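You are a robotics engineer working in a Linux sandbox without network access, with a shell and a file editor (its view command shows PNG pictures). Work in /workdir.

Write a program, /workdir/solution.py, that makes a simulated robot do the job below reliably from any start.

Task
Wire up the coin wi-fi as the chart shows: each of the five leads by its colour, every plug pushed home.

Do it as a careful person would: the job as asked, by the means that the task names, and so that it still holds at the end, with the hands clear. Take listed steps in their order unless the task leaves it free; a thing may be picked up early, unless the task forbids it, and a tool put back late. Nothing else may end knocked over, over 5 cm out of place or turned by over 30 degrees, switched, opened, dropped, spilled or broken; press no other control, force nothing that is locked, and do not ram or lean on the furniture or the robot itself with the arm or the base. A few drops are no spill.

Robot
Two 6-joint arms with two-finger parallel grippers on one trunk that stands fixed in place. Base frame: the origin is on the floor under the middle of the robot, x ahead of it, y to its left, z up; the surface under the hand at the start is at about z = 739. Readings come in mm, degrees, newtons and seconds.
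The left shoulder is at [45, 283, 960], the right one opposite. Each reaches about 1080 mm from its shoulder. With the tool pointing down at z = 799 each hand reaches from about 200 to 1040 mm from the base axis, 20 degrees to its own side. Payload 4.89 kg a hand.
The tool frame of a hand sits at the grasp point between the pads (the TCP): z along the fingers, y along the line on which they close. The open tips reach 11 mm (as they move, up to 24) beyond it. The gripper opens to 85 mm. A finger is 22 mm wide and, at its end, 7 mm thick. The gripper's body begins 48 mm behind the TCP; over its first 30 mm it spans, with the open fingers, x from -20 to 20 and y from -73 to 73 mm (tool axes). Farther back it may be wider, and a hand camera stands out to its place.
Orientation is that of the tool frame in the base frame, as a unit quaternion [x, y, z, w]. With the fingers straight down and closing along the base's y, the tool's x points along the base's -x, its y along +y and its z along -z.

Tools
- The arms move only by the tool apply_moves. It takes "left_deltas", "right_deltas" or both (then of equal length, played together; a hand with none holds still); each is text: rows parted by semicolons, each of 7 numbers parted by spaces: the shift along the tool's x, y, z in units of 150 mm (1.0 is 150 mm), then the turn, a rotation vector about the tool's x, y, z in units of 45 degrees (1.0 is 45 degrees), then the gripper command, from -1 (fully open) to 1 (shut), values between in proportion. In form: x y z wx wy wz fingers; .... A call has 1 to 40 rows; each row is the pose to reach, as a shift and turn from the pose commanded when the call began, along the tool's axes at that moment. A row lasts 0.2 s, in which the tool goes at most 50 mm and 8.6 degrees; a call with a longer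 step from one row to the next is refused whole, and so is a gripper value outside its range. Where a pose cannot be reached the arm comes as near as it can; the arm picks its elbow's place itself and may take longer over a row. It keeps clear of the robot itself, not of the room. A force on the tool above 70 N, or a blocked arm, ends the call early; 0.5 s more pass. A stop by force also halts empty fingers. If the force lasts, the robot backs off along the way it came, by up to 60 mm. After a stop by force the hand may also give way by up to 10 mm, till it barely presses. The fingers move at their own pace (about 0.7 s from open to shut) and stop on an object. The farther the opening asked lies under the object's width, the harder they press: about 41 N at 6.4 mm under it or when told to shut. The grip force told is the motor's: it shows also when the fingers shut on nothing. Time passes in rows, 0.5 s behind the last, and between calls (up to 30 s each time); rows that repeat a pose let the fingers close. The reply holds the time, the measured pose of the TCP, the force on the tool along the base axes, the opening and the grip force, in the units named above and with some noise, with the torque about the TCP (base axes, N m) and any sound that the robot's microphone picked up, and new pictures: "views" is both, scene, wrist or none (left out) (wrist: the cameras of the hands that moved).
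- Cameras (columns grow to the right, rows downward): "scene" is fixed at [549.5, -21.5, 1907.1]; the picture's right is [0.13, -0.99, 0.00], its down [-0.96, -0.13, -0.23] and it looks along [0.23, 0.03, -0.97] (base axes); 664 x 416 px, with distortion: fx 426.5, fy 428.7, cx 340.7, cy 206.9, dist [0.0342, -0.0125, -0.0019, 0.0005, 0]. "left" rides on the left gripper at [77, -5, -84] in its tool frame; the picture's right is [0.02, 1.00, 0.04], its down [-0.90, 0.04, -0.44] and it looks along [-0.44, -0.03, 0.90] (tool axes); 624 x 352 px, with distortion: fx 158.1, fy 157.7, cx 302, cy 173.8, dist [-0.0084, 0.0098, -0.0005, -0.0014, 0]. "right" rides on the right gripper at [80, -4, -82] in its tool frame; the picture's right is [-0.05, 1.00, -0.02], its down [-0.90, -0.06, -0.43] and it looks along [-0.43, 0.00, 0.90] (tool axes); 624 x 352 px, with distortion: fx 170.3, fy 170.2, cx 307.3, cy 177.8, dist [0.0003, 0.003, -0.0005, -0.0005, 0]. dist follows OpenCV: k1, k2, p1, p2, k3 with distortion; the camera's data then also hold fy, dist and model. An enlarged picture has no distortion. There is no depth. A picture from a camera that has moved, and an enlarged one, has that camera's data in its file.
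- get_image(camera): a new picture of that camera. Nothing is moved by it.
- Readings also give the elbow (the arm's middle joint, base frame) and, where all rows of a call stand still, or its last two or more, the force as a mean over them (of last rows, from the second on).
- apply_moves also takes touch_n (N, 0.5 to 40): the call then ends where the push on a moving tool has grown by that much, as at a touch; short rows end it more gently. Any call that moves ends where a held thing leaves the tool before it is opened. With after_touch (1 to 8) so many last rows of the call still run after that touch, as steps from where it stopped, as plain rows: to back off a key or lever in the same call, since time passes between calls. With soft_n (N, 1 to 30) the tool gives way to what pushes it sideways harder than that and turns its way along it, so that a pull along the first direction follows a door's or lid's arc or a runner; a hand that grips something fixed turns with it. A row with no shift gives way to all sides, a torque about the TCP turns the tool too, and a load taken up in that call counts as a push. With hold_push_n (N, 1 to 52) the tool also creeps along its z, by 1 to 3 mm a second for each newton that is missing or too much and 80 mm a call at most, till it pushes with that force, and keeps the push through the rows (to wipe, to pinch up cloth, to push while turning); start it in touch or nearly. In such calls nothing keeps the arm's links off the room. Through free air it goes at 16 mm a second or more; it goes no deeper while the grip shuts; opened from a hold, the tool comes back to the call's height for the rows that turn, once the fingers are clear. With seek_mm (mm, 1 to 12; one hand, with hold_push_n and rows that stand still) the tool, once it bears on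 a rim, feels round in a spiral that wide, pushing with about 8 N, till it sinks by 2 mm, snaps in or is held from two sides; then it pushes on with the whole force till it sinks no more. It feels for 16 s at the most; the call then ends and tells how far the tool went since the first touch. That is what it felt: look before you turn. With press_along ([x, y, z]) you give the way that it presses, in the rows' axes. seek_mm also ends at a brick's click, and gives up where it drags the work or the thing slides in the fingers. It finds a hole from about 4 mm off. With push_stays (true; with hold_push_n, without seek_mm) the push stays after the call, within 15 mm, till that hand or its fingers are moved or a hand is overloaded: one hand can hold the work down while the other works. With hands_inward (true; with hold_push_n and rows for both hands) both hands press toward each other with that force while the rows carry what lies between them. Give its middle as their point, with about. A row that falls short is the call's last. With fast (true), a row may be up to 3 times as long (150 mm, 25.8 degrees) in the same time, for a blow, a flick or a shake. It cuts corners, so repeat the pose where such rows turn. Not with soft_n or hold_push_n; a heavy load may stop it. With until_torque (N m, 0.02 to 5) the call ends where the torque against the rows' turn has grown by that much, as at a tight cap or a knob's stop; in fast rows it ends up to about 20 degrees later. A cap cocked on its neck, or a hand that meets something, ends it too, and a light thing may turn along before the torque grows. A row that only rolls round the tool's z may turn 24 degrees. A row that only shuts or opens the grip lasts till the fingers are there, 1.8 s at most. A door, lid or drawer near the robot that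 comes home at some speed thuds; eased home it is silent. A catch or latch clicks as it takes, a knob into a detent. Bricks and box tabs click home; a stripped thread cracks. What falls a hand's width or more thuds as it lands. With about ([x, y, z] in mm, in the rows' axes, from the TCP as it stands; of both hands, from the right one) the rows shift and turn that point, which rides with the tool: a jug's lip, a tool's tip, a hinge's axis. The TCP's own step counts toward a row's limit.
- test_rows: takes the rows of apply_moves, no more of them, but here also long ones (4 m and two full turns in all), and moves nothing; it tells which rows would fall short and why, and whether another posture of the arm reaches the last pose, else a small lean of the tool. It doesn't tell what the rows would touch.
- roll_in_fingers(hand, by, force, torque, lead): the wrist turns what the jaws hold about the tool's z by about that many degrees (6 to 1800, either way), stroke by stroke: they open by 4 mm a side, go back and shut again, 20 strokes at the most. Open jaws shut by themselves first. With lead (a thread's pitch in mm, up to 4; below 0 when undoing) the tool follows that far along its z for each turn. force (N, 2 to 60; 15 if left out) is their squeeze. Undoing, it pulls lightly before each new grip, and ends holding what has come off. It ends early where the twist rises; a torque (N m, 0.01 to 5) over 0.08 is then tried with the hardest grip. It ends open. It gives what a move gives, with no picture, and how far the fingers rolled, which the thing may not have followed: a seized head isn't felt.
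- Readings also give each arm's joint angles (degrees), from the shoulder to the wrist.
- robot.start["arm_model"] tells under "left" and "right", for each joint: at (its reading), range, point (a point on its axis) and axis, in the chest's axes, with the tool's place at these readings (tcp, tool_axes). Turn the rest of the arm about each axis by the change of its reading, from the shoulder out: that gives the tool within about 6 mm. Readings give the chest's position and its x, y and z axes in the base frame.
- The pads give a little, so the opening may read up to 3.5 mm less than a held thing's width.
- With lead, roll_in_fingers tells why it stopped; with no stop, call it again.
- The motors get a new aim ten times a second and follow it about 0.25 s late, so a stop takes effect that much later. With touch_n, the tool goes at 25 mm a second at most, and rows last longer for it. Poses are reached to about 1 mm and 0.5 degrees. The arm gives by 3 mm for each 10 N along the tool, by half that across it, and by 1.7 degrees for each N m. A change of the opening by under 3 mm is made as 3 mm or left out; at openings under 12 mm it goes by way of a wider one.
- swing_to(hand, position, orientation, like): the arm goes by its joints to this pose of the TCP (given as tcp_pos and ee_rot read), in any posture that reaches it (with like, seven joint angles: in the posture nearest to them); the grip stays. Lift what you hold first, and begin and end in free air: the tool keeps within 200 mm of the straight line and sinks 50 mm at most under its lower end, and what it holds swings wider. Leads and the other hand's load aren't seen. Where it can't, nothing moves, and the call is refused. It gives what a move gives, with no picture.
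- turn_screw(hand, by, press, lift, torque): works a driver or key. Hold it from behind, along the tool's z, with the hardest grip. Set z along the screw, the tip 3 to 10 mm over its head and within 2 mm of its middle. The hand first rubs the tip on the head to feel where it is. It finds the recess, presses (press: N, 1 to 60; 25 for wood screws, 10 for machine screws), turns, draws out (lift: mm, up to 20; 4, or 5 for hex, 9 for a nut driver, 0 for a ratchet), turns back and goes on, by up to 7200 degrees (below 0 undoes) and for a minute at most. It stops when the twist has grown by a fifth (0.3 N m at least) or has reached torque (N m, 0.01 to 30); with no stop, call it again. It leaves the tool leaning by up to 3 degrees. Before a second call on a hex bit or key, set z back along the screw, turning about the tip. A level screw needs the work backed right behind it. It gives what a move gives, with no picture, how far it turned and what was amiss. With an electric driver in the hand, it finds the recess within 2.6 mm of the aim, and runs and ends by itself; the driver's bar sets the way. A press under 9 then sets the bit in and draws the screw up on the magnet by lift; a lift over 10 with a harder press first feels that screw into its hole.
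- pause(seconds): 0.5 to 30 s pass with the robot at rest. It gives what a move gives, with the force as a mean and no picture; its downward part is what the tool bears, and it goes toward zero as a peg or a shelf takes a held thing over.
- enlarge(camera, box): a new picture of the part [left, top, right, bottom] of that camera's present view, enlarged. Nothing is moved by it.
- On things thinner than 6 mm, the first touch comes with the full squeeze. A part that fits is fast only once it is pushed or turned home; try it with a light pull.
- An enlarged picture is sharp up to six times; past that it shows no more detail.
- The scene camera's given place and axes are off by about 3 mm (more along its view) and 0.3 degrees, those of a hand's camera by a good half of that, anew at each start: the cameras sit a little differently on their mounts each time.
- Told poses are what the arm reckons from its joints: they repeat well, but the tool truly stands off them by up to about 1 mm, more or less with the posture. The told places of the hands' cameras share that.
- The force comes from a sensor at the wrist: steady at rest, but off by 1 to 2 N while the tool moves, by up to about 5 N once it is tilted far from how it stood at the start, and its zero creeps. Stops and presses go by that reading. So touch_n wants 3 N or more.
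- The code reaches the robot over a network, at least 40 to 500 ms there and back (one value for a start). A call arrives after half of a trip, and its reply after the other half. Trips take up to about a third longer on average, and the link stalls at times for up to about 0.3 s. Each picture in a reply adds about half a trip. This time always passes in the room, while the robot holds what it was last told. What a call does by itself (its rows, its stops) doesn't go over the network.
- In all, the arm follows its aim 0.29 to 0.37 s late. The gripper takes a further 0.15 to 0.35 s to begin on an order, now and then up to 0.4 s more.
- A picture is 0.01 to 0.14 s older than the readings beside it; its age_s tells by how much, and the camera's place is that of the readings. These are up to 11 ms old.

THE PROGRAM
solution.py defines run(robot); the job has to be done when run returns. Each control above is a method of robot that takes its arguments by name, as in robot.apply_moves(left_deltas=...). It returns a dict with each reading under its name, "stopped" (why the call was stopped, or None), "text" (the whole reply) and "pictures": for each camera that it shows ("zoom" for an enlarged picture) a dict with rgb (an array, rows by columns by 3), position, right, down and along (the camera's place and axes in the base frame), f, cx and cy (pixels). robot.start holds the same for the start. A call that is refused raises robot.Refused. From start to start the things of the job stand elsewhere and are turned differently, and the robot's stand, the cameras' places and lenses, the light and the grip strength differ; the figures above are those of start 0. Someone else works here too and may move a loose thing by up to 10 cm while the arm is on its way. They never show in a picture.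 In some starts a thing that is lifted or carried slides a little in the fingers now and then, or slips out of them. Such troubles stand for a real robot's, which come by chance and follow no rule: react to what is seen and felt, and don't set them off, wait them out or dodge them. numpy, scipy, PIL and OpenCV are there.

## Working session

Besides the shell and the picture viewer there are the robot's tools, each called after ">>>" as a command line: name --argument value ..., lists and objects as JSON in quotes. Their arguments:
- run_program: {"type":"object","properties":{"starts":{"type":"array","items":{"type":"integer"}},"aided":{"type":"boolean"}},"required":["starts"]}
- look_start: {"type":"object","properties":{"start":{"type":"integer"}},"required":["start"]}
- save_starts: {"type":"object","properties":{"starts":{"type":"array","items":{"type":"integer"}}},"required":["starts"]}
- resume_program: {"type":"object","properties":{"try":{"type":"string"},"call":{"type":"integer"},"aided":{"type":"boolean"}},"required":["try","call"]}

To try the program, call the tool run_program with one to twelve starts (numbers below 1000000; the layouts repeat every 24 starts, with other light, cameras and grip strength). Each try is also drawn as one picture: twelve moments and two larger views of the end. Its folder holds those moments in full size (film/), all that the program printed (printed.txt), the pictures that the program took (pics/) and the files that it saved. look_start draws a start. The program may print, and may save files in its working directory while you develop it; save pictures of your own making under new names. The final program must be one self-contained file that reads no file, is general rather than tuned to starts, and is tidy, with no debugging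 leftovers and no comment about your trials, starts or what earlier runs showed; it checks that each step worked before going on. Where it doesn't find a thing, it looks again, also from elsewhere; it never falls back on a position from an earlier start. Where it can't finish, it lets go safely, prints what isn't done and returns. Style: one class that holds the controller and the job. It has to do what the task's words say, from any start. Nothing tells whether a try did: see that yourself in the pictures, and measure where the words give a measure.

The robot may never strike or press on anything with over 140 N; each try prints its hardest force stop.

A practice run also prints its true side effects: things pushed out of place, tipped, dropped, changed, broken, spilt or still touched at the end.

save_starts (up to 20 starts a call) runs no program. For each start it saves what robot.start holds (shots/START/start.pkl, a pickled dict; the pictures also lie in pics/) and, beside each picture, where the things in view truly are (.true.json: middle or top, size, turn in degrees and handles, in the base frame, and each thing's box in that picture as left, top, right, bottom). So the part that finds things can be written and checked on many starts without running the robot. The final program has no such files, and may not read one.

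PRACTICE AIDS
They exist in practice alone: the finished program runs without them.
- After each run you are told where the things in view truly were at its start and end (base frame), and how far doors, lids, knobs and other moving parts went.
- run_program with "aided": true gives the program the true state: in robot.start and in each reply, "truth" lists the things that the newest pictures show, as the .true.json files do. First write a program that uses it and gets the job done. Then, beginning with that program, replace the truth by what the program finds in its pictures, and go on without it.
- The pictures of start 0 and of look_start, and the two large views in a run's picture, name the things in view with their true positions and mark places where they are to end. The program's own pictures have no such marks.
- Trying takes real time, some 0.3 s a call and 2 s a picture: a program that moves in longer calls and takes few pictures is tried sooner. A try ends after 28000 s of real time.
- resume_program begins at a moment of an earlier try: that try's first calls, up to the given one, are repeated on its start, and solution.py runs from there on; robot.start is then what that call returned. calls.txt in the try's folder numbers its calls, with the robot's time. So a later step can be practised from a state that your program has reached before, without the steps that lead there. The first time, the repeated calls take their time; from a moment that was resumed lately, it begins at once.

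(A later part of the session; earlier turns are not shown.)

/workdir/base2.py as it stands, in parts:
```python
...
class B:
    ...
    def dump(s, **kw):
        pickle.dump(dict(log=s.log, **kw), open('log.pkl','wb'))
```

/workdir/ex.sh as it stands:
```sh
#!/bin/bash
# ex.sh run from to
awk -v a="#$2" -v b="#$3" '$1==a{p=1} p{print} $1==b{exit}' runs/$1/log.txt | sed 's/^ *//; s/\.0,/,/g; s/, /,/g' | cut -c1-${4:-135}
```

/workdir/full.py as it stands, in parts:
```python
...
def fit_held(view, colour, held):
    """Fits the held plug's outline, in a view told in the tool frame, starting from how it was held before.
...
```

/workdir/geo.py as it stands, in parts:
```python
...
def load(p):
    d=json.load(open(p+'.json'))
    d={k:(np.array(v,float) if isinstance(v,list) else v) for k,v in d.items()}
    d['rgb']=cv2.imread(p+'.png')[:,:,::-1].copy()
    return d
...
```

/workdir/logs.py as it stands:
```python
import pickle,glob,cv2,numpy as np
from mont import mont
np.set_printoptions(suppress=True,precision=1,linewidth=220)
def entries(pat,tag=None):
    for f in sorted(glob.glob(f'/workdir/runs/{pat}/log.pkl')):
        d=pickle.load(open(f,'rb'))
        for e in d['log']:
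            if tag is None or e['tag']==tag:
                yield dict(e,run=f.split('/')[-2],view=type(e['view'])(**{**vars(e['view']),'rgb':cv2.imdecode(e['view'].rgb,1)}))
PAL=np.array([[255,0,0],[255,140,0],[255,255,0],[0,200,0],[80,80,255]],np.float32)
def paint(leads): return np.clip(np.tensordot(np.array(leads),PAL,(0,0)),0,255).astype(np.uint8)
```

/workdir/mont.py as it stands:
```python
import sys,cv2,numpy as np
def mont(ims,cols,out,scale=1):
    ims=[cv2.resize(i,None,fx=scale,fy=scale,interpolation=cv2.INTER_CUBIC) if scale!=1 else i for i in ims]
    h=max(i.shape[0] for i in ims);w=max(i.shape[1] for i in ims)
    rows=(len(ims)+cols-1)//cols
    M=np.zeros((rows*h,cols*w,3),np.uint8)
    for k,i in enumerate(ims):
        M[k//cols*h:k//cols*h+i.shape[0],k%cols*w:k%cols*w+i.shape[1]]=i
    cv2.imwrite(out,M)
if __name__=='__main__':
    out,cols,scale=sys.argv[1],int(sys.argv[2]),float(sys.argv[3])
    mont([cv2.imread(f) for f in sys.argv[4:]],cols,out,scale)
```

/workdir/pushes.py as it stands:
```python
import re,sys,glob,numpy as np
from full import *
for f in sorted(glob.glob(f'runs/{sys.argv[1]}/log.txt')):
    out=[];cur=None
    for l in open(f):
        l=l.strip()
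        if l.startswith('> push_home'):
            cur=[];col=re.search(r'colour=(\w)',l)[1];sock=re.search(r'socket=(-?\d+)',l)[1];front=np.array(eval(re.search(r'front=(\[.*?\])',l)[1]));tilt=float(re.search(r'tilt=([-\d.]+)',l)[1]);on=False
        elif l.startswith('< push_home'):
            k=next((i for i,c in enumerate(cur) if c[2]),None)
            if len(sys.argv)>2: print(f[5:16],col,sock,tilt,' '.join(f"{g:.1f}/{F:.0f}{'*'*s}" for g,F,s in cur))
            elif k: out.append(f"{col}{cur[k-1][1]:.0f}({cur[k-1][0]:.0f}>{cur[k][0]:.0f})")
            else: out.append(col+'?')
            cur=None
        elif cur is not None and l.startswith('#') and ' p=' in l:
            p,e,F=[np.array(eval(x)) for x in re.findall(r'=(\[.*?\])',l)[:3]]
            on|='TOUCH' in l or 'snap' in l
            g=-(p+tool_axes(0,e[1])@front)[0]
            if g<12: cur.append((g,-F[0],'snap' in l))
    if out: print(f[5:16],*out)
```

>>> run_program --starts '[43,50,48,53,58,66]' --aided true

```text
start 43: the program ran to its end; ended at 740 s after 373 calls; force stops 0; side effects: none; picture: runs/015_start43/film.png
truly, at the start (base frame, mm): red lead middle [655.0, 333.0, 748.0]; red plug middle [768.0, 394.0, 751.0], turned -72.0 degrees; red plug middle [742.0, 280.0, 751.0], turned -79.0 degrees; yellow lead middle [708.0, 178.0, 748.0]; yellow plug middle [822.0, 156.0, 751.0], turned -140.0 degrees; yellow plug middle [714.0, 42.0, 751.0], turned -170.0 degrees; black lead middle [687.0, 62.0, 748.0]; black plug middle [810.0, 98.0, 751.0], turned -94.0 degrees; black plug middle [766.0, 6.0, 751.0], turned -86.0 degrees; orange lead middle [719.0, -104.0, 748.0]; orange plug middle [808.0, -58.0, 751.0], turned -96.0 degrees; orange plug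 middle [830.0, -124.0, 751.0], turned -73.0 degrees; green lead middle [701.0, -235.0, 748.0]; green plug middle [788.0, -228.0, 751.0], turned -131.0 degrees; green plug middle [809.0, -290.0, 751.0], turned -99.0 degrees
truly, at the end (base frame, mm): red lead middle [774.0, 241.0, 768.0]; red plug middle [872.0, 305.0, 790.0], turned -90.0 degrees; red plug middle [871.0, 170.0, 789.0], turned -90.0 degrees; yellow lead middle [794.0, 126.0, 776.0]; yellow plug middle [873.0, 255.0, 790.0], turned -90.0 degrees; yellow plug middle [871.0, -4.0, 790.0], turned -92.0 degrees; black lead middle [777.0, 36.0, 768.0]; black plug middle [871.0, 120.0, 790.0], turned -90.0 degrees; black plug middle [869.0, -55.0, 791.0], turned -91.0 degrees; orange lead middle [792.0, -57.0, 771.0]; orange plug middle [870.0, 70.0, 790.0], turned -90.0 degrees; orange plug middle [868.0, -184.0, 789.0], turned -92.0 degrees; green lead middle [771.0, -172.0, 769.0]; green plug middle [871.0, -104.0, 790.0], turned -90.0 degrees; green plug middle [870.0, -234.0, 790.0], turned -90.0 degrees
plugged 10 setbacks 0

start 50: the program ran to its end; ended at 890 s after 406 calls; force stops 0; side effects: none; picture: runs/015_start50/film.png
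truly, at the start (base frame, mm): red lead middle [708.0, 379.0, 737.0]; red plug middle [830.0, 404.0, 740.0], turned -99.0 degrees; red plug middle [779.0, 291.0, 740.0], turned -112.0 degrees; yellow lead middle [625.0, 188.0, 737.0]; yellow plug middle [739.0, 220.0, 740.0], turned -106.0 degrees; yellow plug middle [708.0, 95.0, 740.0], turned -117.0 degrees; black lead middle [698.0, 14.0, 737.0]; black plug middle [808.0, 35.0, 740.0], turned -100.0 degrees; black plug middle [791.0, -33.0, 740.0], turned -93.0 degrees; orange lead middle [701.0, -161.0, 737.0]; orange plug middle [791.0, -155.0, 740.0], turned -126.0 degrees; orange plug middle [803.0, -217.0, 740.0], turned -113.0 degrees; green lead middle [689.0, -259.0, 738.0]; green plug middle [752.0, -166.0, 740.0], turned -68.0 degrees; green plug middle [812.0, -264.0, 740.0], turned -57.0 degrees
truly, at the end (base frame, mm): red lead middle [751.0, 203.0, 758.0]; red plug middle [849.0, 271.0, 779.0], turned -90.0 degrees; red plug middle [849.0, 136.0, 779.0], turned -90.0 degrees; yellow lead middle [773.0, 91.0, 765.0]; yellow plug middle [851.0, 221.0, 779.0], turned -89.0 degrees; yellow plug middle [852.0, -39.0, 779.0], turned -90.0 degrees; black lead middle [757.0, -1.0, 755.0]; black plug middle [850.0, 86.0, 779.0], turned -89.0 degrees; black plug middle [851.0, -89.0, 779.0], turned -90.0 degrees; orange lead middle [773.0, -95.0, 762.0]; orange plug middle [850.0, 35.0, 779.0], turned -87.0 degrees; orange plug middle [852.0, -219.0, 779.0], turned -91.0 degrees; green lead middle [756.0, -198.0, 758.0]; green plug middle [853.0, -139.0, 779.0], turned -89.0 degrees; green plug middle [853.0, -269.0, 779.0], turned -90.0 degrees
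plugged 10 setbacks 0

start 48: the program ran to its end; ended at 691 s after 346 calls; force stops 0; side effects: none; picture: runs/015_start48/film.png
truly, at the start (base frame, mm): red lead middle [671.0, 235.0, 742.0]; red plug middle [779.0, 286.0, 745.0], turned -77.0 degrees; red plug middle [764.0, 218.0, 745.0], turned -69.0 degrees; yellow lead middle [720.0, 73.0, 742.0]; yellow plug middle [812.0, 86.0, 745.0], turned -95.0 degrees; yellow plug middle [832.0, 50.0, 745.0], turned -86.0 degrees; black lead middle [683.0, -108.0, 745.0]; black plug middle [760.0, -29.0, 745.0], turned -55.0 degrees; black plug middle [776.0, -95.0, 746.0], turned -55.0 degrees; orange lead middle [655.0, -193.0, 744.0]; orange plug middle [765.0, -162.0, 746.0], turned -99.0 degrees; orange plug middle [748.0, -258.0, 745.0], turned -101.0 degrees; green lead middle [665.0, -290.0, 743.0]; green plug middle [776.0, -339.0, 745.0], turned -137.0 degrees; green plug middle [696.0, -392.0, 745.0], turned -129.0 degrees
truly, at the end (base frame, mm): red lead middle [789.0, 143.0, 763.0]; red plug middle [894.0, 197.0, 784.0], turned -97.0 degrees; red plug middle [876.0, 63.0, 784.0], turned -98.0 degrees; yellow lead middle [795.0, 30.0, 769.0]; yellow plug middle [890.0, 147.0, 784.0], turned -97.0 degrees; yellow plug middle [854.0, -111.0, 784.0], turned -98.0 degrees; black lead middle [771.0, -66.0, 764.0]; black plug middle [870.0, 13.0, 785.0], turned -98.0 degrees; black plug middle [845.0, -160.0, 784.0], turned -98.0 degrees; orange lead middle [769.0, -152.0, 765.0]; orange plug middle [863.0, -37.0, 784.0], turned -97.0 degrees; orange plug middle [829.0, -289.0, 784.0], turned -98.0 degrees; green lead middle [736.0, -254.0, 761.0]; green plug middle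 [841.0, -210.0, 784.0], turned -97.0 degrees; green plug middle [824.0, -338.0, 784.0], turned -98.0 degrees
plugged 10 setbacks 0

start 53: the program ran to its end; ended at 770 s after 373 calls; force stops 0; side effects: none; picture: runs/015_start53/film.png
truly, at the start (base frame, mm): red lead middle [640.0, 87.0, 748.0]; red plug middle [717.0, 85.0, 751.0], turned -157.0 degrees; red plug middle [709.0, -37.0, 751.0], turned -142.0 degrees; yellow lead middle [694.0, -74.0, 750.0]; yellow plug middle [787.0, -50.0, 751.0], turned -120.0 degrees; yellow plug middle [800.0, -147.0, 751.0], turned -106.0 degrees; black lead middle [628.0, -202.0, 749.0]; black plug middle [742.0, -162.0, 751.0], turned -100.0 degrees; black plug middle [715.0, -280.0, 751.0], turned -109.0 degrees; orange lead middle [651.0, -278.0, 751.0]; orange plug middle [771.0, -310.0, 751.0], turned -99.0 degrees; orange plug middle [695.0, -358.0, 751.0], turned -138.0 degrees; green lead middle [626.0, -481.0, 748.0]; green plug middle [706.0, -402.0, 751.0], turned -73.0 degrees; green plug middle [747.0, -521.0, 751.0], turned -98.0 degrees
truly, at the end (base frame, mm): red lead middle [765.0, 34.0, 768.0]; red plug middle [871.0, 90.0, 789.0], turned -99.0 degrees; red plug middle [852.0, -44.0, 790.0], turned -98.0 degrees; yellow lead middle [774.0, -80.0, 767.0]; yellow plug middle [866.0, 40.0, 790.0], turned -98.0 degrees; yellow plug middle [829.0, -217.0, 790.0], turned -99.0 degrees; black lead middle [743.0, -178.0, 767.0]; black plug middle [845.0, -94.0, 789.0], turned -98.0 degrees; black plug middle [820.0, -267.0, 789.0], turned -99.0 degrees; orange lead middle [746.0, -258.0, 766.0]; orange plug middle [837.0, -144.0, 790.0], turned -97.0 degrees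; orange plug middle [801.0, -395.0, 790.0], turned -99.0 degrees; green lead middle [707.0, -368.0, 767.0]; green plug middle [814.0, -317.0, 790.0], turned -98.0 degrees; green plug middle [796.0, -445.0, 790.0], turned -98.0 degrees
plugged 10 setbacks 0

start 58: the program ran to its end; ended at 2206 s after 911 calls; force stops 0; side effects: none; picture: runs/015_start58/film.png
truly, at the start (base frame, mm): red lead middle [705.0, 168.0, 751.0]; red plug middle [748.0, 243.0, 751.0], turned -62.0 degrees; red plug middle [802.0, 236.0, 751.0], turned -34.0 degrees; yellow lead middle [696.0, 119.0, 752.0]; yellow plug middle [837.0, 134.0, 751.0], turned -90.0 degrees; yellow plug middle [737.0, 48.0, 753.0], turned -100.0 degrees; black lead middle [698.0, 39.0, 749.0]; black plug middle [795.0, 91.0, 751.0], turned -78.0 degrees; black plug middle [804.0, 4.0, 751.0], turned -84.0 degrees; orange lead middle [683.0, -107.0, 749.0]; orange plug middle [781.0, -86.0, 751.0], turned -108.0 degrees; orange plug middle [785.0, -152.0, 751.0], turned -106.0 degrees; green lead middle [611.0, -152.0, 750.0]; green plug middle [729.0, -99.0, 751.0], turned -86.0 degrees; green plug middle [696.0, -199.0, 751.0], turned -72.0 degrees
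truly, at the end (base frame, mm): red lead middle [768.0, 236.0, 768.0]; red plug middle [868.0, 297.0, 790.0], turned -92.0 degrees; red plug middle [862.0, 162.0, 790.0], turned -93.0 degrees; yellow lead middle [793.0, 108.0, 779.0]; yellow plug middle [868.0, 246.0, 790.0], turned -90.0 degrees; yellow plug middle [858.0, -13.0, 790.0], turned 88.0 degrees; black lead middle [767.0, 38.0, 764.0]; black plug middle [861.0, 112.0, 789.0], turned -91.0 degrees; black plug middle [854.0, -62.0, 790.0], turned -94.0 degrees; orange lead middle [776.0, -64.0, 772.0]; orange plug middle [859.0, 61.0, 790.0], turned -90.0 degrees; orange plug middle [849.0, -193.0, 790.0], turned -93.0 degrees; green lead middle [757.0, -164.0, 769.0]; green plug middle [854.0, -113.0, 790.0], turned -92.0 degrees; green plug middle [849.0, -243.0, 790.0], turned -92.0 degrees
plugged 10 setbacks 6

start 66: the program ran to its end; ended at 1002 s after 442 calls; force stops 0; side effects: none; picture: runs/015_start66/film.png
truly, at the start (base frame, mm): red lead middle [815.0, 36.0, 742.0]; red plug middle [951.0, 30.0, 745.0], turned -105.0 degrees; red plug middle [859.0, -37.0, 745.0], turned -92.0 degrees; yellow lead middle [622.0, -178.0, 742.0]; yellow plug middle [732.0, -159.0, 745.0], turned -105.0 degrees; yellow plug middle [714.0, -251.0, 745.0], turned -105.0 degrees; black lead middle [684.0, -334.0, 742.0]; black plug middle [814.0, -290.0, 745.0], turned -89.0 degrees; black plug middle [730.0, -455.0, 745.0], turned -137.0 degrees; orange lead middle [607.0, -453.0, 743.0]; orange plug middle [687.0, -375.0, 746.0], turned -88.0 degrees; orange plug middle [723.0, -530.0, 745.0], turned -97.0 degrees; green lead middle [538.0, -410.0, 743.0]; green plug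 middle [665.0, -440.0, 746.0], turned -125.0 degrees; green plug middle [551.0, -529.0, 745.0], turned -146.0 degrees
truly, at the end (base frame, mm): red lead middle [776.0, -82.0, 763.0]; red plug middle [886.0, -43.0, 784.0], turned -104.0 degrees; red plug middle [853.0, -174.0, 784.0], turned -104.0 degrees; yellow lead middle [772.0, -199.0, 772.0]; yellow plug middle [876.0, -92.0, 784.0], turned -103.0 degrees; yellow plug middle [813.0, -344.0, 784.0], turned -104.0 degrees; black lead middle [730.0, -292.0, 759.0]; black plug middle [841.0, -222.0, 785.0], turned -103.0 degrees; black plug middle [799.0, -392.0, 784.0], turned -104.0 degrees; orange lead middle [725.0, -373.0, 769.0]; orange plug middle [829.0, -271.0, 783.0], turned -104.0 degrees; orange plug middle [768.0, -518.0, 784.0], turned -105.0 degrees; green lead middle [677.0, -481.0, 763.0]; green plug middle [789.0, -441.0, 784.0], turned -104.0 degrees; green plug middle [758.0, -567.0, 785.0], turned -104.0 degrees
plugged 10 setbacks 0
```

```bash
cd /workdir && python summ.py -b runs/015_start{43,50,48,53,66} | cut -c1-220; python summ.py runs/015_start58 | cut -c1-200; python pushes.py '015_*'
```

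```text
== runs/015_start43
#319 b0 (-95,47,-22) .74 TOW w11.6
  home 0.8 1.2 1.0 0.5 2.0 1.2 0.2 1.0 1.8 1.2
== runs/015_start50
#90 g-50 (-98,-76,22) .94 TOW w2.30
#346 g-50 (-79,24,38) .92 TOW w2.30
  home -0.5 -1.0 -0.8 -1.5 -0.2 -0.5 -1.0 -2.0 -1.2 -1.5
== runs/015_start48
  home -0.5 0.2 -0.0 2.2 0.8 0.5 0.5 0.2 1.8 2.2
== runs/015_start53
#284 b0 (-92,-57,-60) .85 TOW w3.10
  home 0.2 0.2 0.8 0.8 1.5 1.5 -0.0 0.2 2.2 1.5
== runs/015_start66
#122 r360 (-1,424,30) .93 TOW w2.90
#175 g-50 (-123,-85,-30) .91 TOW w2.40
#329 y50 (-118,116,0) .72 TOW w2.90
#384 o125 (-120,67,52) .94 TOW w2.90
  home -0.2 0.2 1.0 0.2 0.5 0.5 -0.5 -0.5 0.5 0.5
== runs/015_start58
#27 b0 (-50,68,8) .91 w12.0 r t25 .56 @-6.6 5 10 13 18 18 18*(1.6,0.2,-0.7) 20 2
#60 o-130 (-66,-95,-15) .96 w11.6 r t19 .39 @-7.7 4 10 13 18 16 19*(1.2,0.5,0.5) 23 -1
#93 r225 (-71,309,60) .96 w12.0 l t19 .63 @-6.7 4 8 11 9*(0.0,0.6,0.0) 10 -0
#123 r360 (-117,318,30) .93 w11.6 l t19 .58 @-7.3 5 8 12 13 15*(0.3,-0.8,0.3) 17 -0
#155 y310 (-25,195,0) .99 w15.2 l t23 .45 @-9.8 6 3 10 12 19 15*(0.5,0.0,0.2) 16 0
#188 b175 (-38,178,22) .94 w12.0 l t18 .51 @-6.3 5 8 9 9*(0.6,-0.2,0.6) 12 -0
#219 y50 (-104,61,-60) .97 w15.2 l t51 .41 @-9.1 5 15 2 y-1 y1 y-0 IN?F seek[-9.1,-2.0,1.5 SEEK] 12 3 y-2 y1 y-1 IN?F -1 l t52 .47 @-8.4 5 15 2 y-1 y0 y-1 IN?F seek[-8.3,0.6,0.1 SEEK] 15 2 y-1 y0 y-1 
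#280 y50 (-58,62,-30) .99 w14.8 r t51 .38 @-10.4 4 13 2 y-1 y0 y-2 IN?F seek[-10.0,0.1,-0.9 SEEK] 16 -1 y0 y0 y-1 IN?F -1 r t52 .46 @-10.5 4 14 0 y-2 y0 y-2 IN?F seek[-10.3,-0.7,-0.6 SEEK] 13 1 y-2 y0
   > survey [1]
#339 y50 (-94,79,-45) .84 w14.8 l t50 .41 @-9.3 6 15 3 y-1 y0 y-1 IN?F seek[-9.3,2.0,0.0 SEEK] 15 3 y-2 y-0 y-1 IN?F -1 l t51 .51 @-9.8 5 15 3 y-1 y0 y-1 IN?F seek[-9.7,-0.3,-0.6 SEEK] 15 3 y-2 y0 y-1
   > survey [1]
#398 o125 (-64,-16,0) .93 w12.0 l t19 .38 @-6.9 5 8 9 9*(-0.2,0.0,0.5) 12 3
#428 g-180 (-148,-144,-8) .88 TOW w3.20
#450 g-180 (-151,-178,8) .86 w15.2 r t18 .75 @-10.7 3 3 6 9 9 11*(0.8,0.5,0.2) 14 0
#483 y50 (-173,56,-38) .93 w19.2 FAIL
#503 y50 (-173,56,-38) .90 w19.2 FAIL
   > survey [1]
#521 g-50 (-79,4,38) .96 TOW w3.20
#543 g-50 (-110,-55,45) .92 TOW w3.20
#566 g-50 (-178,-43,45) .90 w14.8 r t25 .73 @-8.5 4 5 9 10 15 16*(1.2,0.5,-0.5) 18 1
#599 y50 (-169,54,-38) .91 TOW w2.10 TOUCH@tow TOUCH@withdraw
#624 y50 (-172,122,120) .81 TOW w3.20 TOUCH@tow
#646 y50 (-169,137,135) .95 TOW w2.10
#669 y50 (-186,116,172) .94 TOW w2.50 TOUCH@tow
#693 y50 (-137,147,-105) .82 w15.2 !row 3 (left hand): the held thing left the tool NOHOLD PUT_DOWN FAIL
#717 y50 (-143,151,-112) .73 TOW w3.20
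#740 y50 (-202,154,-112) .68 TOW w15.2
#763 y50 (-205,190,-112) .94 TOW w15.2
#786 y50 (-235,226,-128) .57 TOW w14.8
#809 y50 (-236,254,-135) .49 TOW w2.50
   > survey [1]
#844 y50 (-284,269,-128) .49 TOW w14.8
#866 y50 (-221,259,-98) .44 w14.8 l t25 .43 @-8.0 5 5 9 11 10*(0.3,-0.6,-0.8) 12 1
  home 1.2 1.0 0.2 2.5 0.2 0.5 -0.2 -0.5 0.8 0.2
#898 PRESS_ON [50] PUSH_ANEW 1 -0 0 6 13 20 26 32 2
015_start43 o18(4>-0) y9(2>-1) b15(2>-0) o10(4>1) g15(1>-1) g10(1>-2) y24(1>-2) r29(1>-2) r24(5>1) b12(-1>-2)
015_start48 y15(2>-1) o12(2>-0) g15(4>1) b18(4>1) o23(4>0) g18(5>2) b9(-0>-2) y12(4>2) r11(-0>-2) r19(2>-0)
015_start50 b13(1>-1) b12(-2>-3) o15(1>-2) o10(-1>-3) y30(2>-2) r20(-1>-3) r12(1>-2) g17(0>-1) y9(-0>-2) g16(3>-0)
015_start53 b19(1>-1) y12(1>-1) o15(2>-1) y18(3>-1) o12(1>-2) g11(1>-1) g10(0>-2) r11(2>-1) b17(3>-1) r28(2>-2)
015_start58 b18(1>-1) o16(1>-1) r11(4>1) r13(2>-0) y19(5>0) b9(2>-0) y? y? y? y? y? y? o9(2>-0) g9(2>-1) g15(2>-1) y11(1>-0)
015_start66 b24(3>-1) b15(-0>-2) r18(3>-1) r16(2>0) g19(2>-1) o18(2>0) g18(-1>-2) y20(4>0) y11(-0>-2) o30(2>-3)
```

```bash
cd /workdir && grep -n "zoom.*check_hold\|zoom.*look_closely" runs/015_start58/log.txt | awk '{print $2,$5}' | tr '\n' ' '; python - <<'E'
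from logs import *
last=None
for e in entries('015_start58'):
    T=[t for t in e['truth'] if t['colour']=='yellow' and not(t['centre'][0]>-20 and t['centre'][1]>290)]
    s=' '.join(f"{t['centre'].round(0)} yaw{t['yaw']:.0f} tilt{t['tilt']} h{t['z'][1]-t['z'][0]:.0f}" for t in T)
    if T and e['tag'] in('check_hold','look_closely') and e['plug'].colour=='yellow': print(e['call'],e['tag'],s)
E
python show.py 015_start58:221 015_start58:230 015_start58:291 015_start58:484 015_start58:867 015_start58:876
```

```text
#29 look_closely #38 check_hold #62 look_closely #71 check_hold #94 look_closely #103 check_hold #125 look_closely #134 check_hold #157 look_closely #166 check_hold #190 look_closely #199 check_hold #221 look_closely #230 check_hold #249 check_hold #281 look_closely #290 check_hold #309 check_hold #340 look_closely #349 check_hold #368 check_hold #399 look_closely #408 check_hold #429 look_closely #452 look_closely #461 check_hold #485 look_closely #505 look_closely #522 look_closely #545 look_closely #568 look_closely #577 check_hold #601 look_closely #625 look_closely #648 look_closely #671 look_closely #695 look_closely #719 look_closely #742 look_closely #765 look_closely #788 look_closely #811 look_closely #845 look_closely #868 look_closely #877 check_hold 157 look_closely [-37. 196.   6.] yaw-1 tilt90 h12 [-120.   68.    8.] yaw-15 tilt80 h21
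166 check_hold [-95. 310.  76.] yaw0 tilt69 h30 [-113.   67.    7.] yaw-34 tilt85 h17
221 look_closely [-111.   72.    8.] yaw-61 tilt81 h20
230 check_hold [-96.  50.  79.] yaw-1 tilt56 h39
249 check_hold [-89.  51.  86.] yaw0 tilt56 h39
281 look_closely [-67.  69.   9.] yaw-29 tilt78 h22
290 check_hold [-94.  50.  80.] yaw0 tilt53 h40
309 check_hold [-89.  49.  85.] yaw0 tilt54 h40
340 look_closely [-106.   75.   10.] yaw-34 tilt76 h24
349 check_hold [-96.  50.  80.] yaw0 tilt53 h40
368 check_hold [-90.  51.  86.] yaw0 tilt53 h41
485 look_closely [-183.   64.    9.] yaw-39 tilt90 h19
505 look_closely [-183.   64.    9.] yaw-41 tilt90 h19
601 look_closely [-177.   63.    9.] yaw-36 tilt90 h19
625 look_closely [-166.  113.    7.] yaw-61 tilt90 h14
648 look_closely [-161.  130.    6.] yaw-44 tilt90 h12
671 look_closely [-174.  115.    6.] yaw-8 tilt90 h13
695 look_closely [-135.  159.    6.] yaw73 tilt90 h12
719 look_closely [-138.  161.    7.] yaw69 tilt90 h13
742 look_closely [-199.  163.    6.] yaw64 tilt90 h12
765 look_closely [-200.  199.    6.] yaw67 tilt90 h12
788 look_closely [-227.  235.    6.] yaw50 tilt90 h12
811 look_closely [-226.  262.    6.] yaw47 tilt90 h12
845 look_closely [-289.  268.    6.] yaw39 tilt90 h12
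868 look_closely [-218.  270.    6.] yaw81 tilt90 h12
877 check_hold [-96.  51.  78.] yaw-180 tilt65 h32
015_start58:230 [-9.6 -0.4 36.7] 50.8 0.41 [-15.3  -0.   29.8] 25 [91, 56]
015_start58:291 [-10.2   0.5  35.5] 51.949999999999996 0.47 [-10.6   0.5  35.2] 50.8 [90, 54]
015_start58:876 [-13.8   0.3  30.6] 25.4 0.43 [-14.6  -0.   29.8] 25 [90, 65]
```

View /workdir/v/a.png

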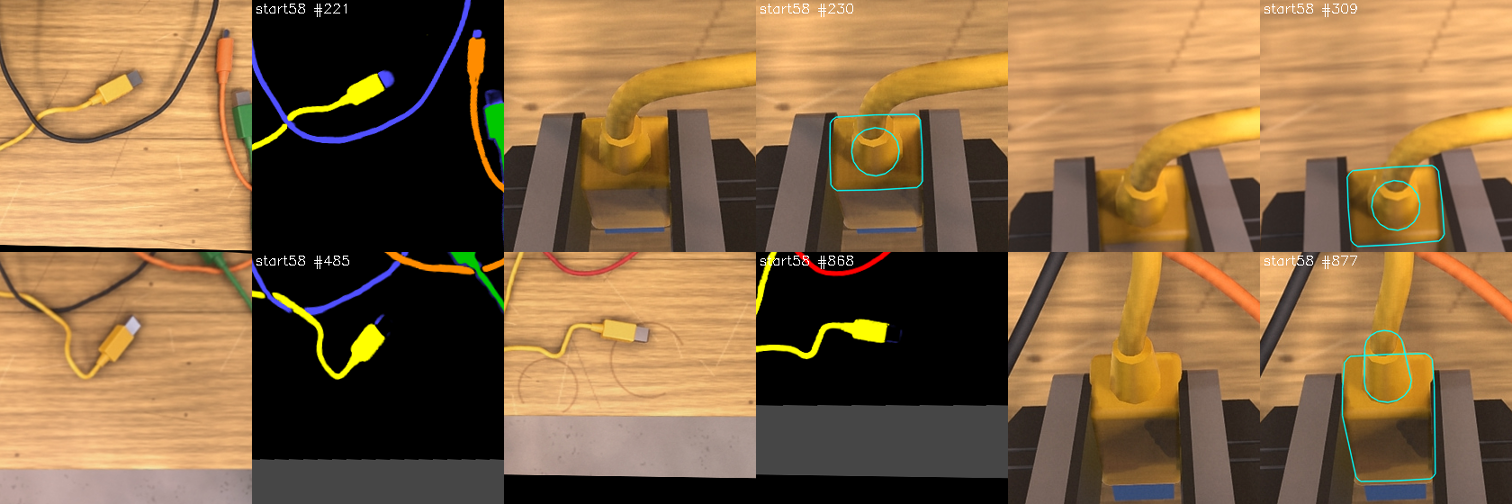

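```bash
cd /workdir && cat > held_set.py <<'E'
from logs import *
import sys,os
S=pickle.load(open('held.pkl','rb')) if os.path.exists('held.pkl') and len(sys.argv)>2 else []
for e in entries(sys.argv[1],'check_hold'):
    v=e['view'];v.eye,v.axes=e['mount'].eye,e['mount'].axes;col=e['plug'].colour
    T=[t for t in e['truth'] if t['colour']==col and t['centre'][2]>55]
    if T and not hasattr(e['held'],'score'): S.append(dict(view=v,colour=col,socket=e['plug'].socket,held=e['held'],truth=T[0],pose=e['pose'],name=f"{e['run']}:{e['call']}"))
pickle.dump(S,open('held.pkl','wb'));print(len(S))
E
python held_set.py '01[2345]_*'; python - <<'E'
from logs import *
from full import *
S=[s for s in pickle.load(open('held.pkl','rb')) if s['name'].startswith('015') and abs(s['socket'])<60]
ims=[]
for s in S:
    v=s['view'];f=fit_held(v,s['colour'],s['held']);im=v.rgb[56:316,212:412,::-1].copy()
    cv2.putText(im,f"{s['name'][9:]} {90-s['truth']['tilt']} {f.tilt:.0f} {f.score:.2f}",(3,14),0,0.45,(255,255,255),1);ims.append(im)
mont(ims,7,'v/a.png',1.0)
E
```

```text
283
```

View /workdir/v/a.png

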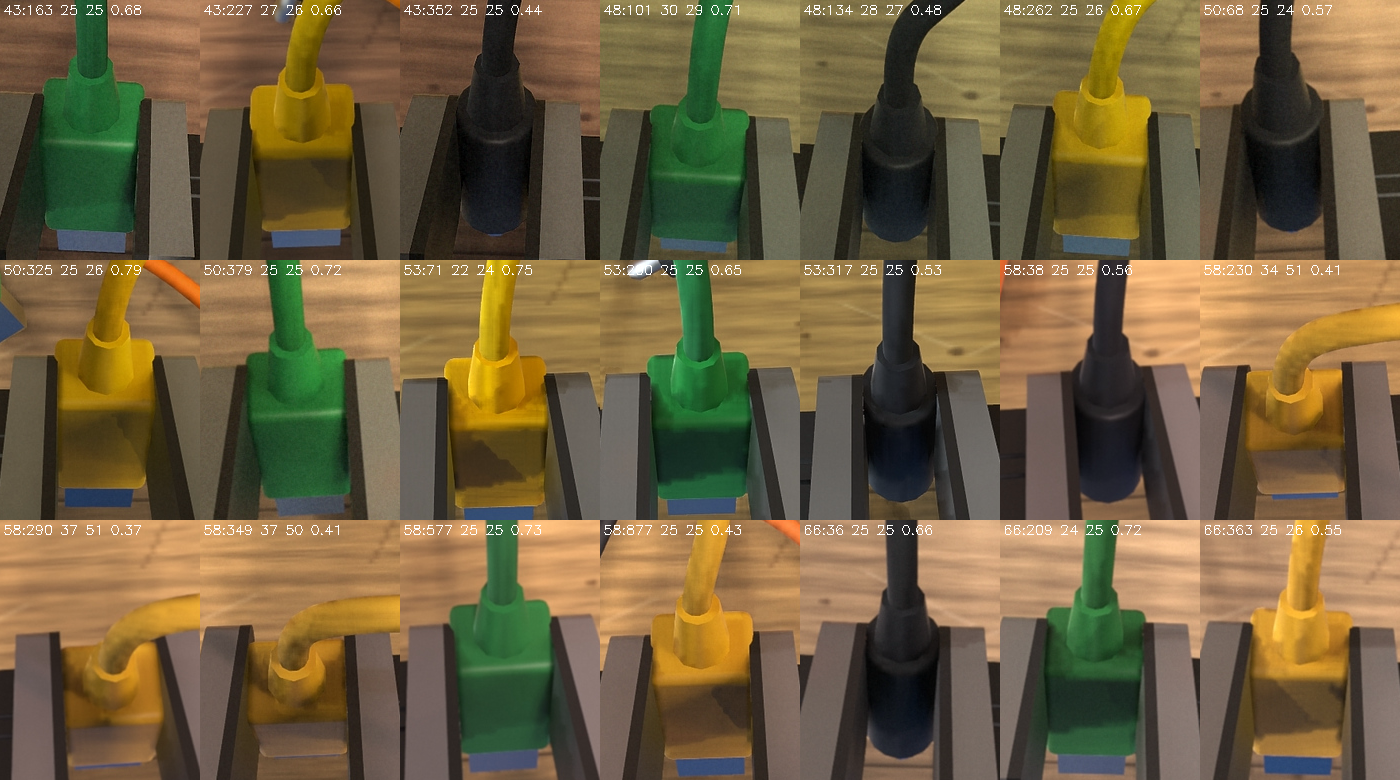

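```bash
cd /workdir && ./ex.sh 015_start58 700 712 190; ./ex.sh 015_start58 742 757 150;  grep -c "left the tool" runs/01*/log.txt | grep -v ":0"; python show.py 015_start58:625 015_start58:671 015_start58:719 015_start58:765 015_start58:811 015_start58:845
```

```text
#700 l t=1680 p=[-130.6,174.4,32.3] ypr=[-105.2,25.1,0.2] F=[-0.2,0.2,1.9] w=32.5   
#701 l t=1682 p=[-130.6,174.8,34.9] ypr=[-105.1,25.1,-0.2] F=[-1.5,2.6,4.9] w=15.2   
< pinch 15.20
#702 l t=1683 p=[-128.8,182.7,52.4] ypr=[-105,25.2,-0.2] F=[-1.2,0.3,0.0] w=0.0  row 3 (left hand): the held thing left the tool 
> check_hold [left,{colour=yellow place=[-138.6,146.2,6.0] yaw=-105.32 score=0.90 socket=50},{front=[-14.7,-0,38.7] tilt=25}] 
#703 l t=1690 p=[-99.8,49.6,110.2] ypr=[-0.1,-0,0.1] F=[-0.6,0.4,-0.6] w=0.0   
< check_hold None
> put_down [left,{colour=yellow place=[-138.6,146.2,6.0] yaw=-105.32 score=0.90 socket=50},{front=[-14.7,-0,38.7] tilt=25}] 
> free_spot [{colour=yellow place=[-138.6,146.2,6.0] yaw=-105.32 score=0.90 socket=50},[-99.8,49.6,110.2],39,[-175.2,49.7,0.0]] 
< free_spot [-176,79.7,6.0]
#704 l t=1696 p=[-205.6,80,100.5] ypr=[-0,25,-0.3] F=[0.6,0.1,-0.6] w=0.0   
#705 l t=1702 p=[-205.4,79.7,30.3] ypr=[-0,25,-0.3] F=[0.2,0.1,-0.2] w=0.0   
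#706 l t=1703 p=[-205.5,79.7,30.3] ypr=[-0,25,-0.3] F=[0,-0.3,-0.2] w=12.0   
#707 l t=1705 p=[-205.6,79.5,42.0] ypr=[-0,25,-0.3] F=[-0.1,-0.1,-0.8] w=12.0   
#708 l t=1707 p=[-205.6,79.5,42.0] ypr=[-0,25,-0.3] F=[-0.2,-0.2,-0.7] w=50.0   
> withdraw [left] 
#709 l t=1714 p=[-265.7,80.3,172.2] ypr=[0.1,25,-0.3] F=[0.3,0.7,-0.7] w=31.9   
< withdraw None
< put_down None
< fetch False
> survey [0] 
#710 l t=1718 p=[-110.6,382.6,384.5] ypr=[0.3,0.2,0.2] F=[-0.9,-0.4,-0.1] w=31.9   
#711 zoom left survey
#712 l t=1721 p=[-109.8,93.3,383.6] ypr=[-0.1,-0,0.2] F=[-1.2,0.3,-0.5] w=31.9   
#742 zoom left look_closely
< look_closely [{colour=yellow place=[-205.8,151.6,6.0] yaw=-115.87 score=0.98 socket=50},<v>]
> tow [left,{colour=yellow place=[-205.8,151.6,6.0] yaw=-115.87 score=0.98 socket=50},<v>] 
> pinch [left,[-196.2,171.4,24.3],M,29.00] 
#743 l t=1796 p=[-196.1,171.4,154.2] ypr=[64.1,0.1,0.1] F=[-0.8,-0.2,0.1] w=29.3   
#744 l t=1797 p=[-196,171.6,94.0] ypr=[64.1,0.1,0.1] F=[-1.2,0.4,-0.1] w=29.3   
#745 l t=1801 p=[-196.3,171.4,33.6] ypr=[64.1,0.1,0.1] F=[-1,-0,0.1] w=29.3   
#746 l t=1804 p=[-196,171.4,23.7] ypr=[64.1,-0,0.0] F=[-1.3,0.1,0.8] w=28.9  row 11 (left hand): TOUCH 
#747 l t=1805 p=[-196,171.2,24.7] ypr=[64.1,-0,0.0] F=[-0.8,-0.1,0.2] w=29.3   
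#748 l t=1807 p=[-195.9,171.2,24.8] ypr=[64.1,-0,0.0] F=[-0.9,0.3,0.4] w=15.2   
< pinch 15.20
> free_spot [{colour=yellow place=[-205.8,151.6,6.0] yaw=-115.87 score=0.98 socket=50},[-196.2,171.4,6.0],22,[-177.4,210,6.0]] 
< free_spot [-176,210,6.0]
#749 l t=1808 p=[-196.1,171.3,32.5] ypr=[64.1,-0,0.0] F=[-1.2,-0,-0.9] w=14.8   
#750 l t=1811 p=[-178.3,210.2,35.9] ypr=[89.8,-0.2,-0.0] F=[-1,-0,-0.2] w=14.8   
#751 l t=1813 p=[-198.1,210,29.2] ypr=[89.8,-0.2,-0.0] F=[-0.1,-0,0.0] w=14.8   
#752 l t=1815 p=[-198.1,209.9,29.3] ypr=[89.8,-0.2,-0.0] F=[-0.4,-0,-0.3] w=26.8   
#753 l t=1817 p=[-198,209.8,41.5] ypr=[89.8,-0.2,-0.0] F=[-0.7,-0.1,-0.8] w=26.8   
#754 l t=1818 p=[-198,209.8,41.5] ypr=[89.8,-0.2,-0.0] F=[-0.6,0.1,-0.7] w=49.6   
> withdraw [left] 
#755 l t=1825 p=[-198.3,209.7,185.5] ypr=[89.8,-0.2,-0.0] F=[-0.6,-0.2,-0.6] w=31.5   
< withdraw None
< tow True
< fetch True
> survey [0] 
#756 l t=1829 p=[-109.4,383.7,383.7] ypr=[0.3,0.2,0.1] F=[-0.9,-0.6,-0.4] w=31.5   
#757 zoom left survey
runs/010_start42/log.txt:1
runs/015_start58/log.txt:1
```

View /workdir/v/a.png

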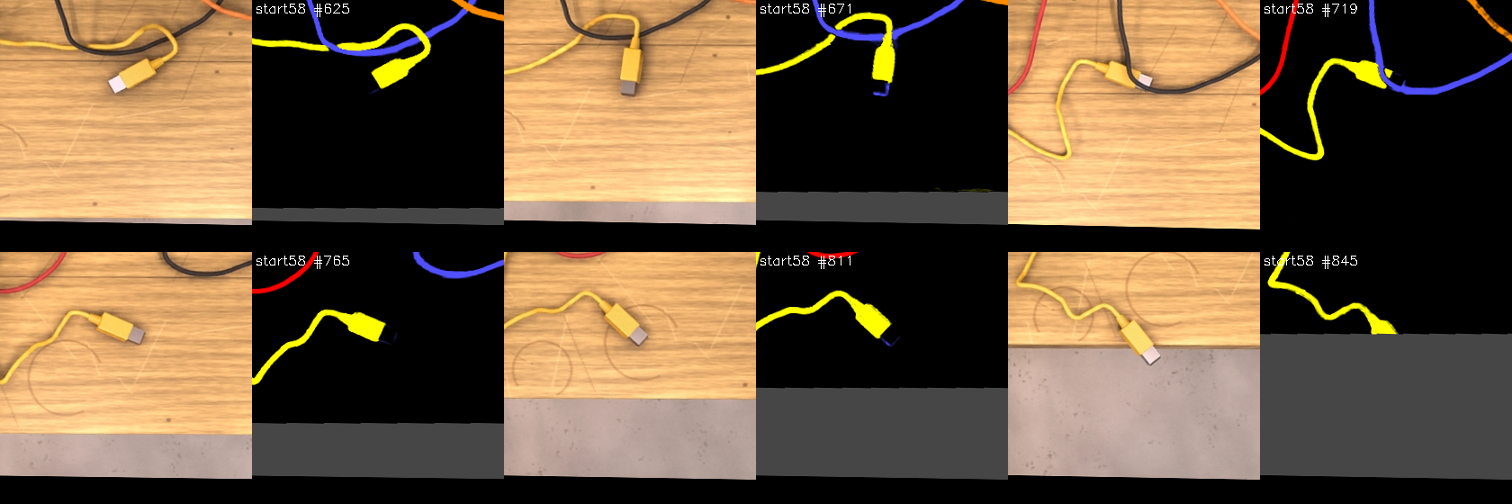

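```bash
cd /workdir && python - <<'E'
import re,glob,numpy as np
R=[]
for f in sorted(glob.glob('runs/01[2345]_*/log.txt')):
    L=[l.strip() for l in open(f)]
    for i,l in enumerate(L):
        if l.startswith('> pinch'):
            z=eval(re.search(r'(\[[-\d., ]+\])',l)[1])[2];j=next(j for j in range(i,len(L)) if L[j].startswith('< pinch'))
            k=j-1 if 'None' in L[j] else j-3
            p=eval(re.search(r'p=(\[.*?\])',L[k])[1])
            R.append((round(p[2]-z,1),L[i-1].startswith('> tow'),L[j][8:],f[5:16],L[k].split()[0]))
R.sort();print(np.percentile([r[0] for r in R],[0,5,25,50,75,95]));print(R[-14:])
E
```

```text
[-4.9 -3.3 -1.9 -0.8  0.   0.9]
[(1.1, True, '0.00', '012_start26', '#493'), (1.1, True, '2.10', '012_start26', '#208'), (1.1, True, '2.80', '012_start26', '#575'), (1.4, True, '3.30', '012_start35', '#287'), (1.5, True, '2.40', '012_start35', '#402'), (1.5, True, '3.30', '012_start35', '#266'), (1.6, True, '3.20', '013_start39', '#330'), (1.7, False, '14.70', '014_start45', '#97'), (1.8, False, '15.20', '013_start39', '#384'), (3.6, False, '15.10', '012_start33', '#364'), (3.8, True, '2.10', '015_start58', '#652'), (4.0, False, '0.00', '012_start31', '#330'), (5.5, False, '15.20', '015_start58', '#699'), (12.1, False, 'None', '012_start26', '#160')]
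```

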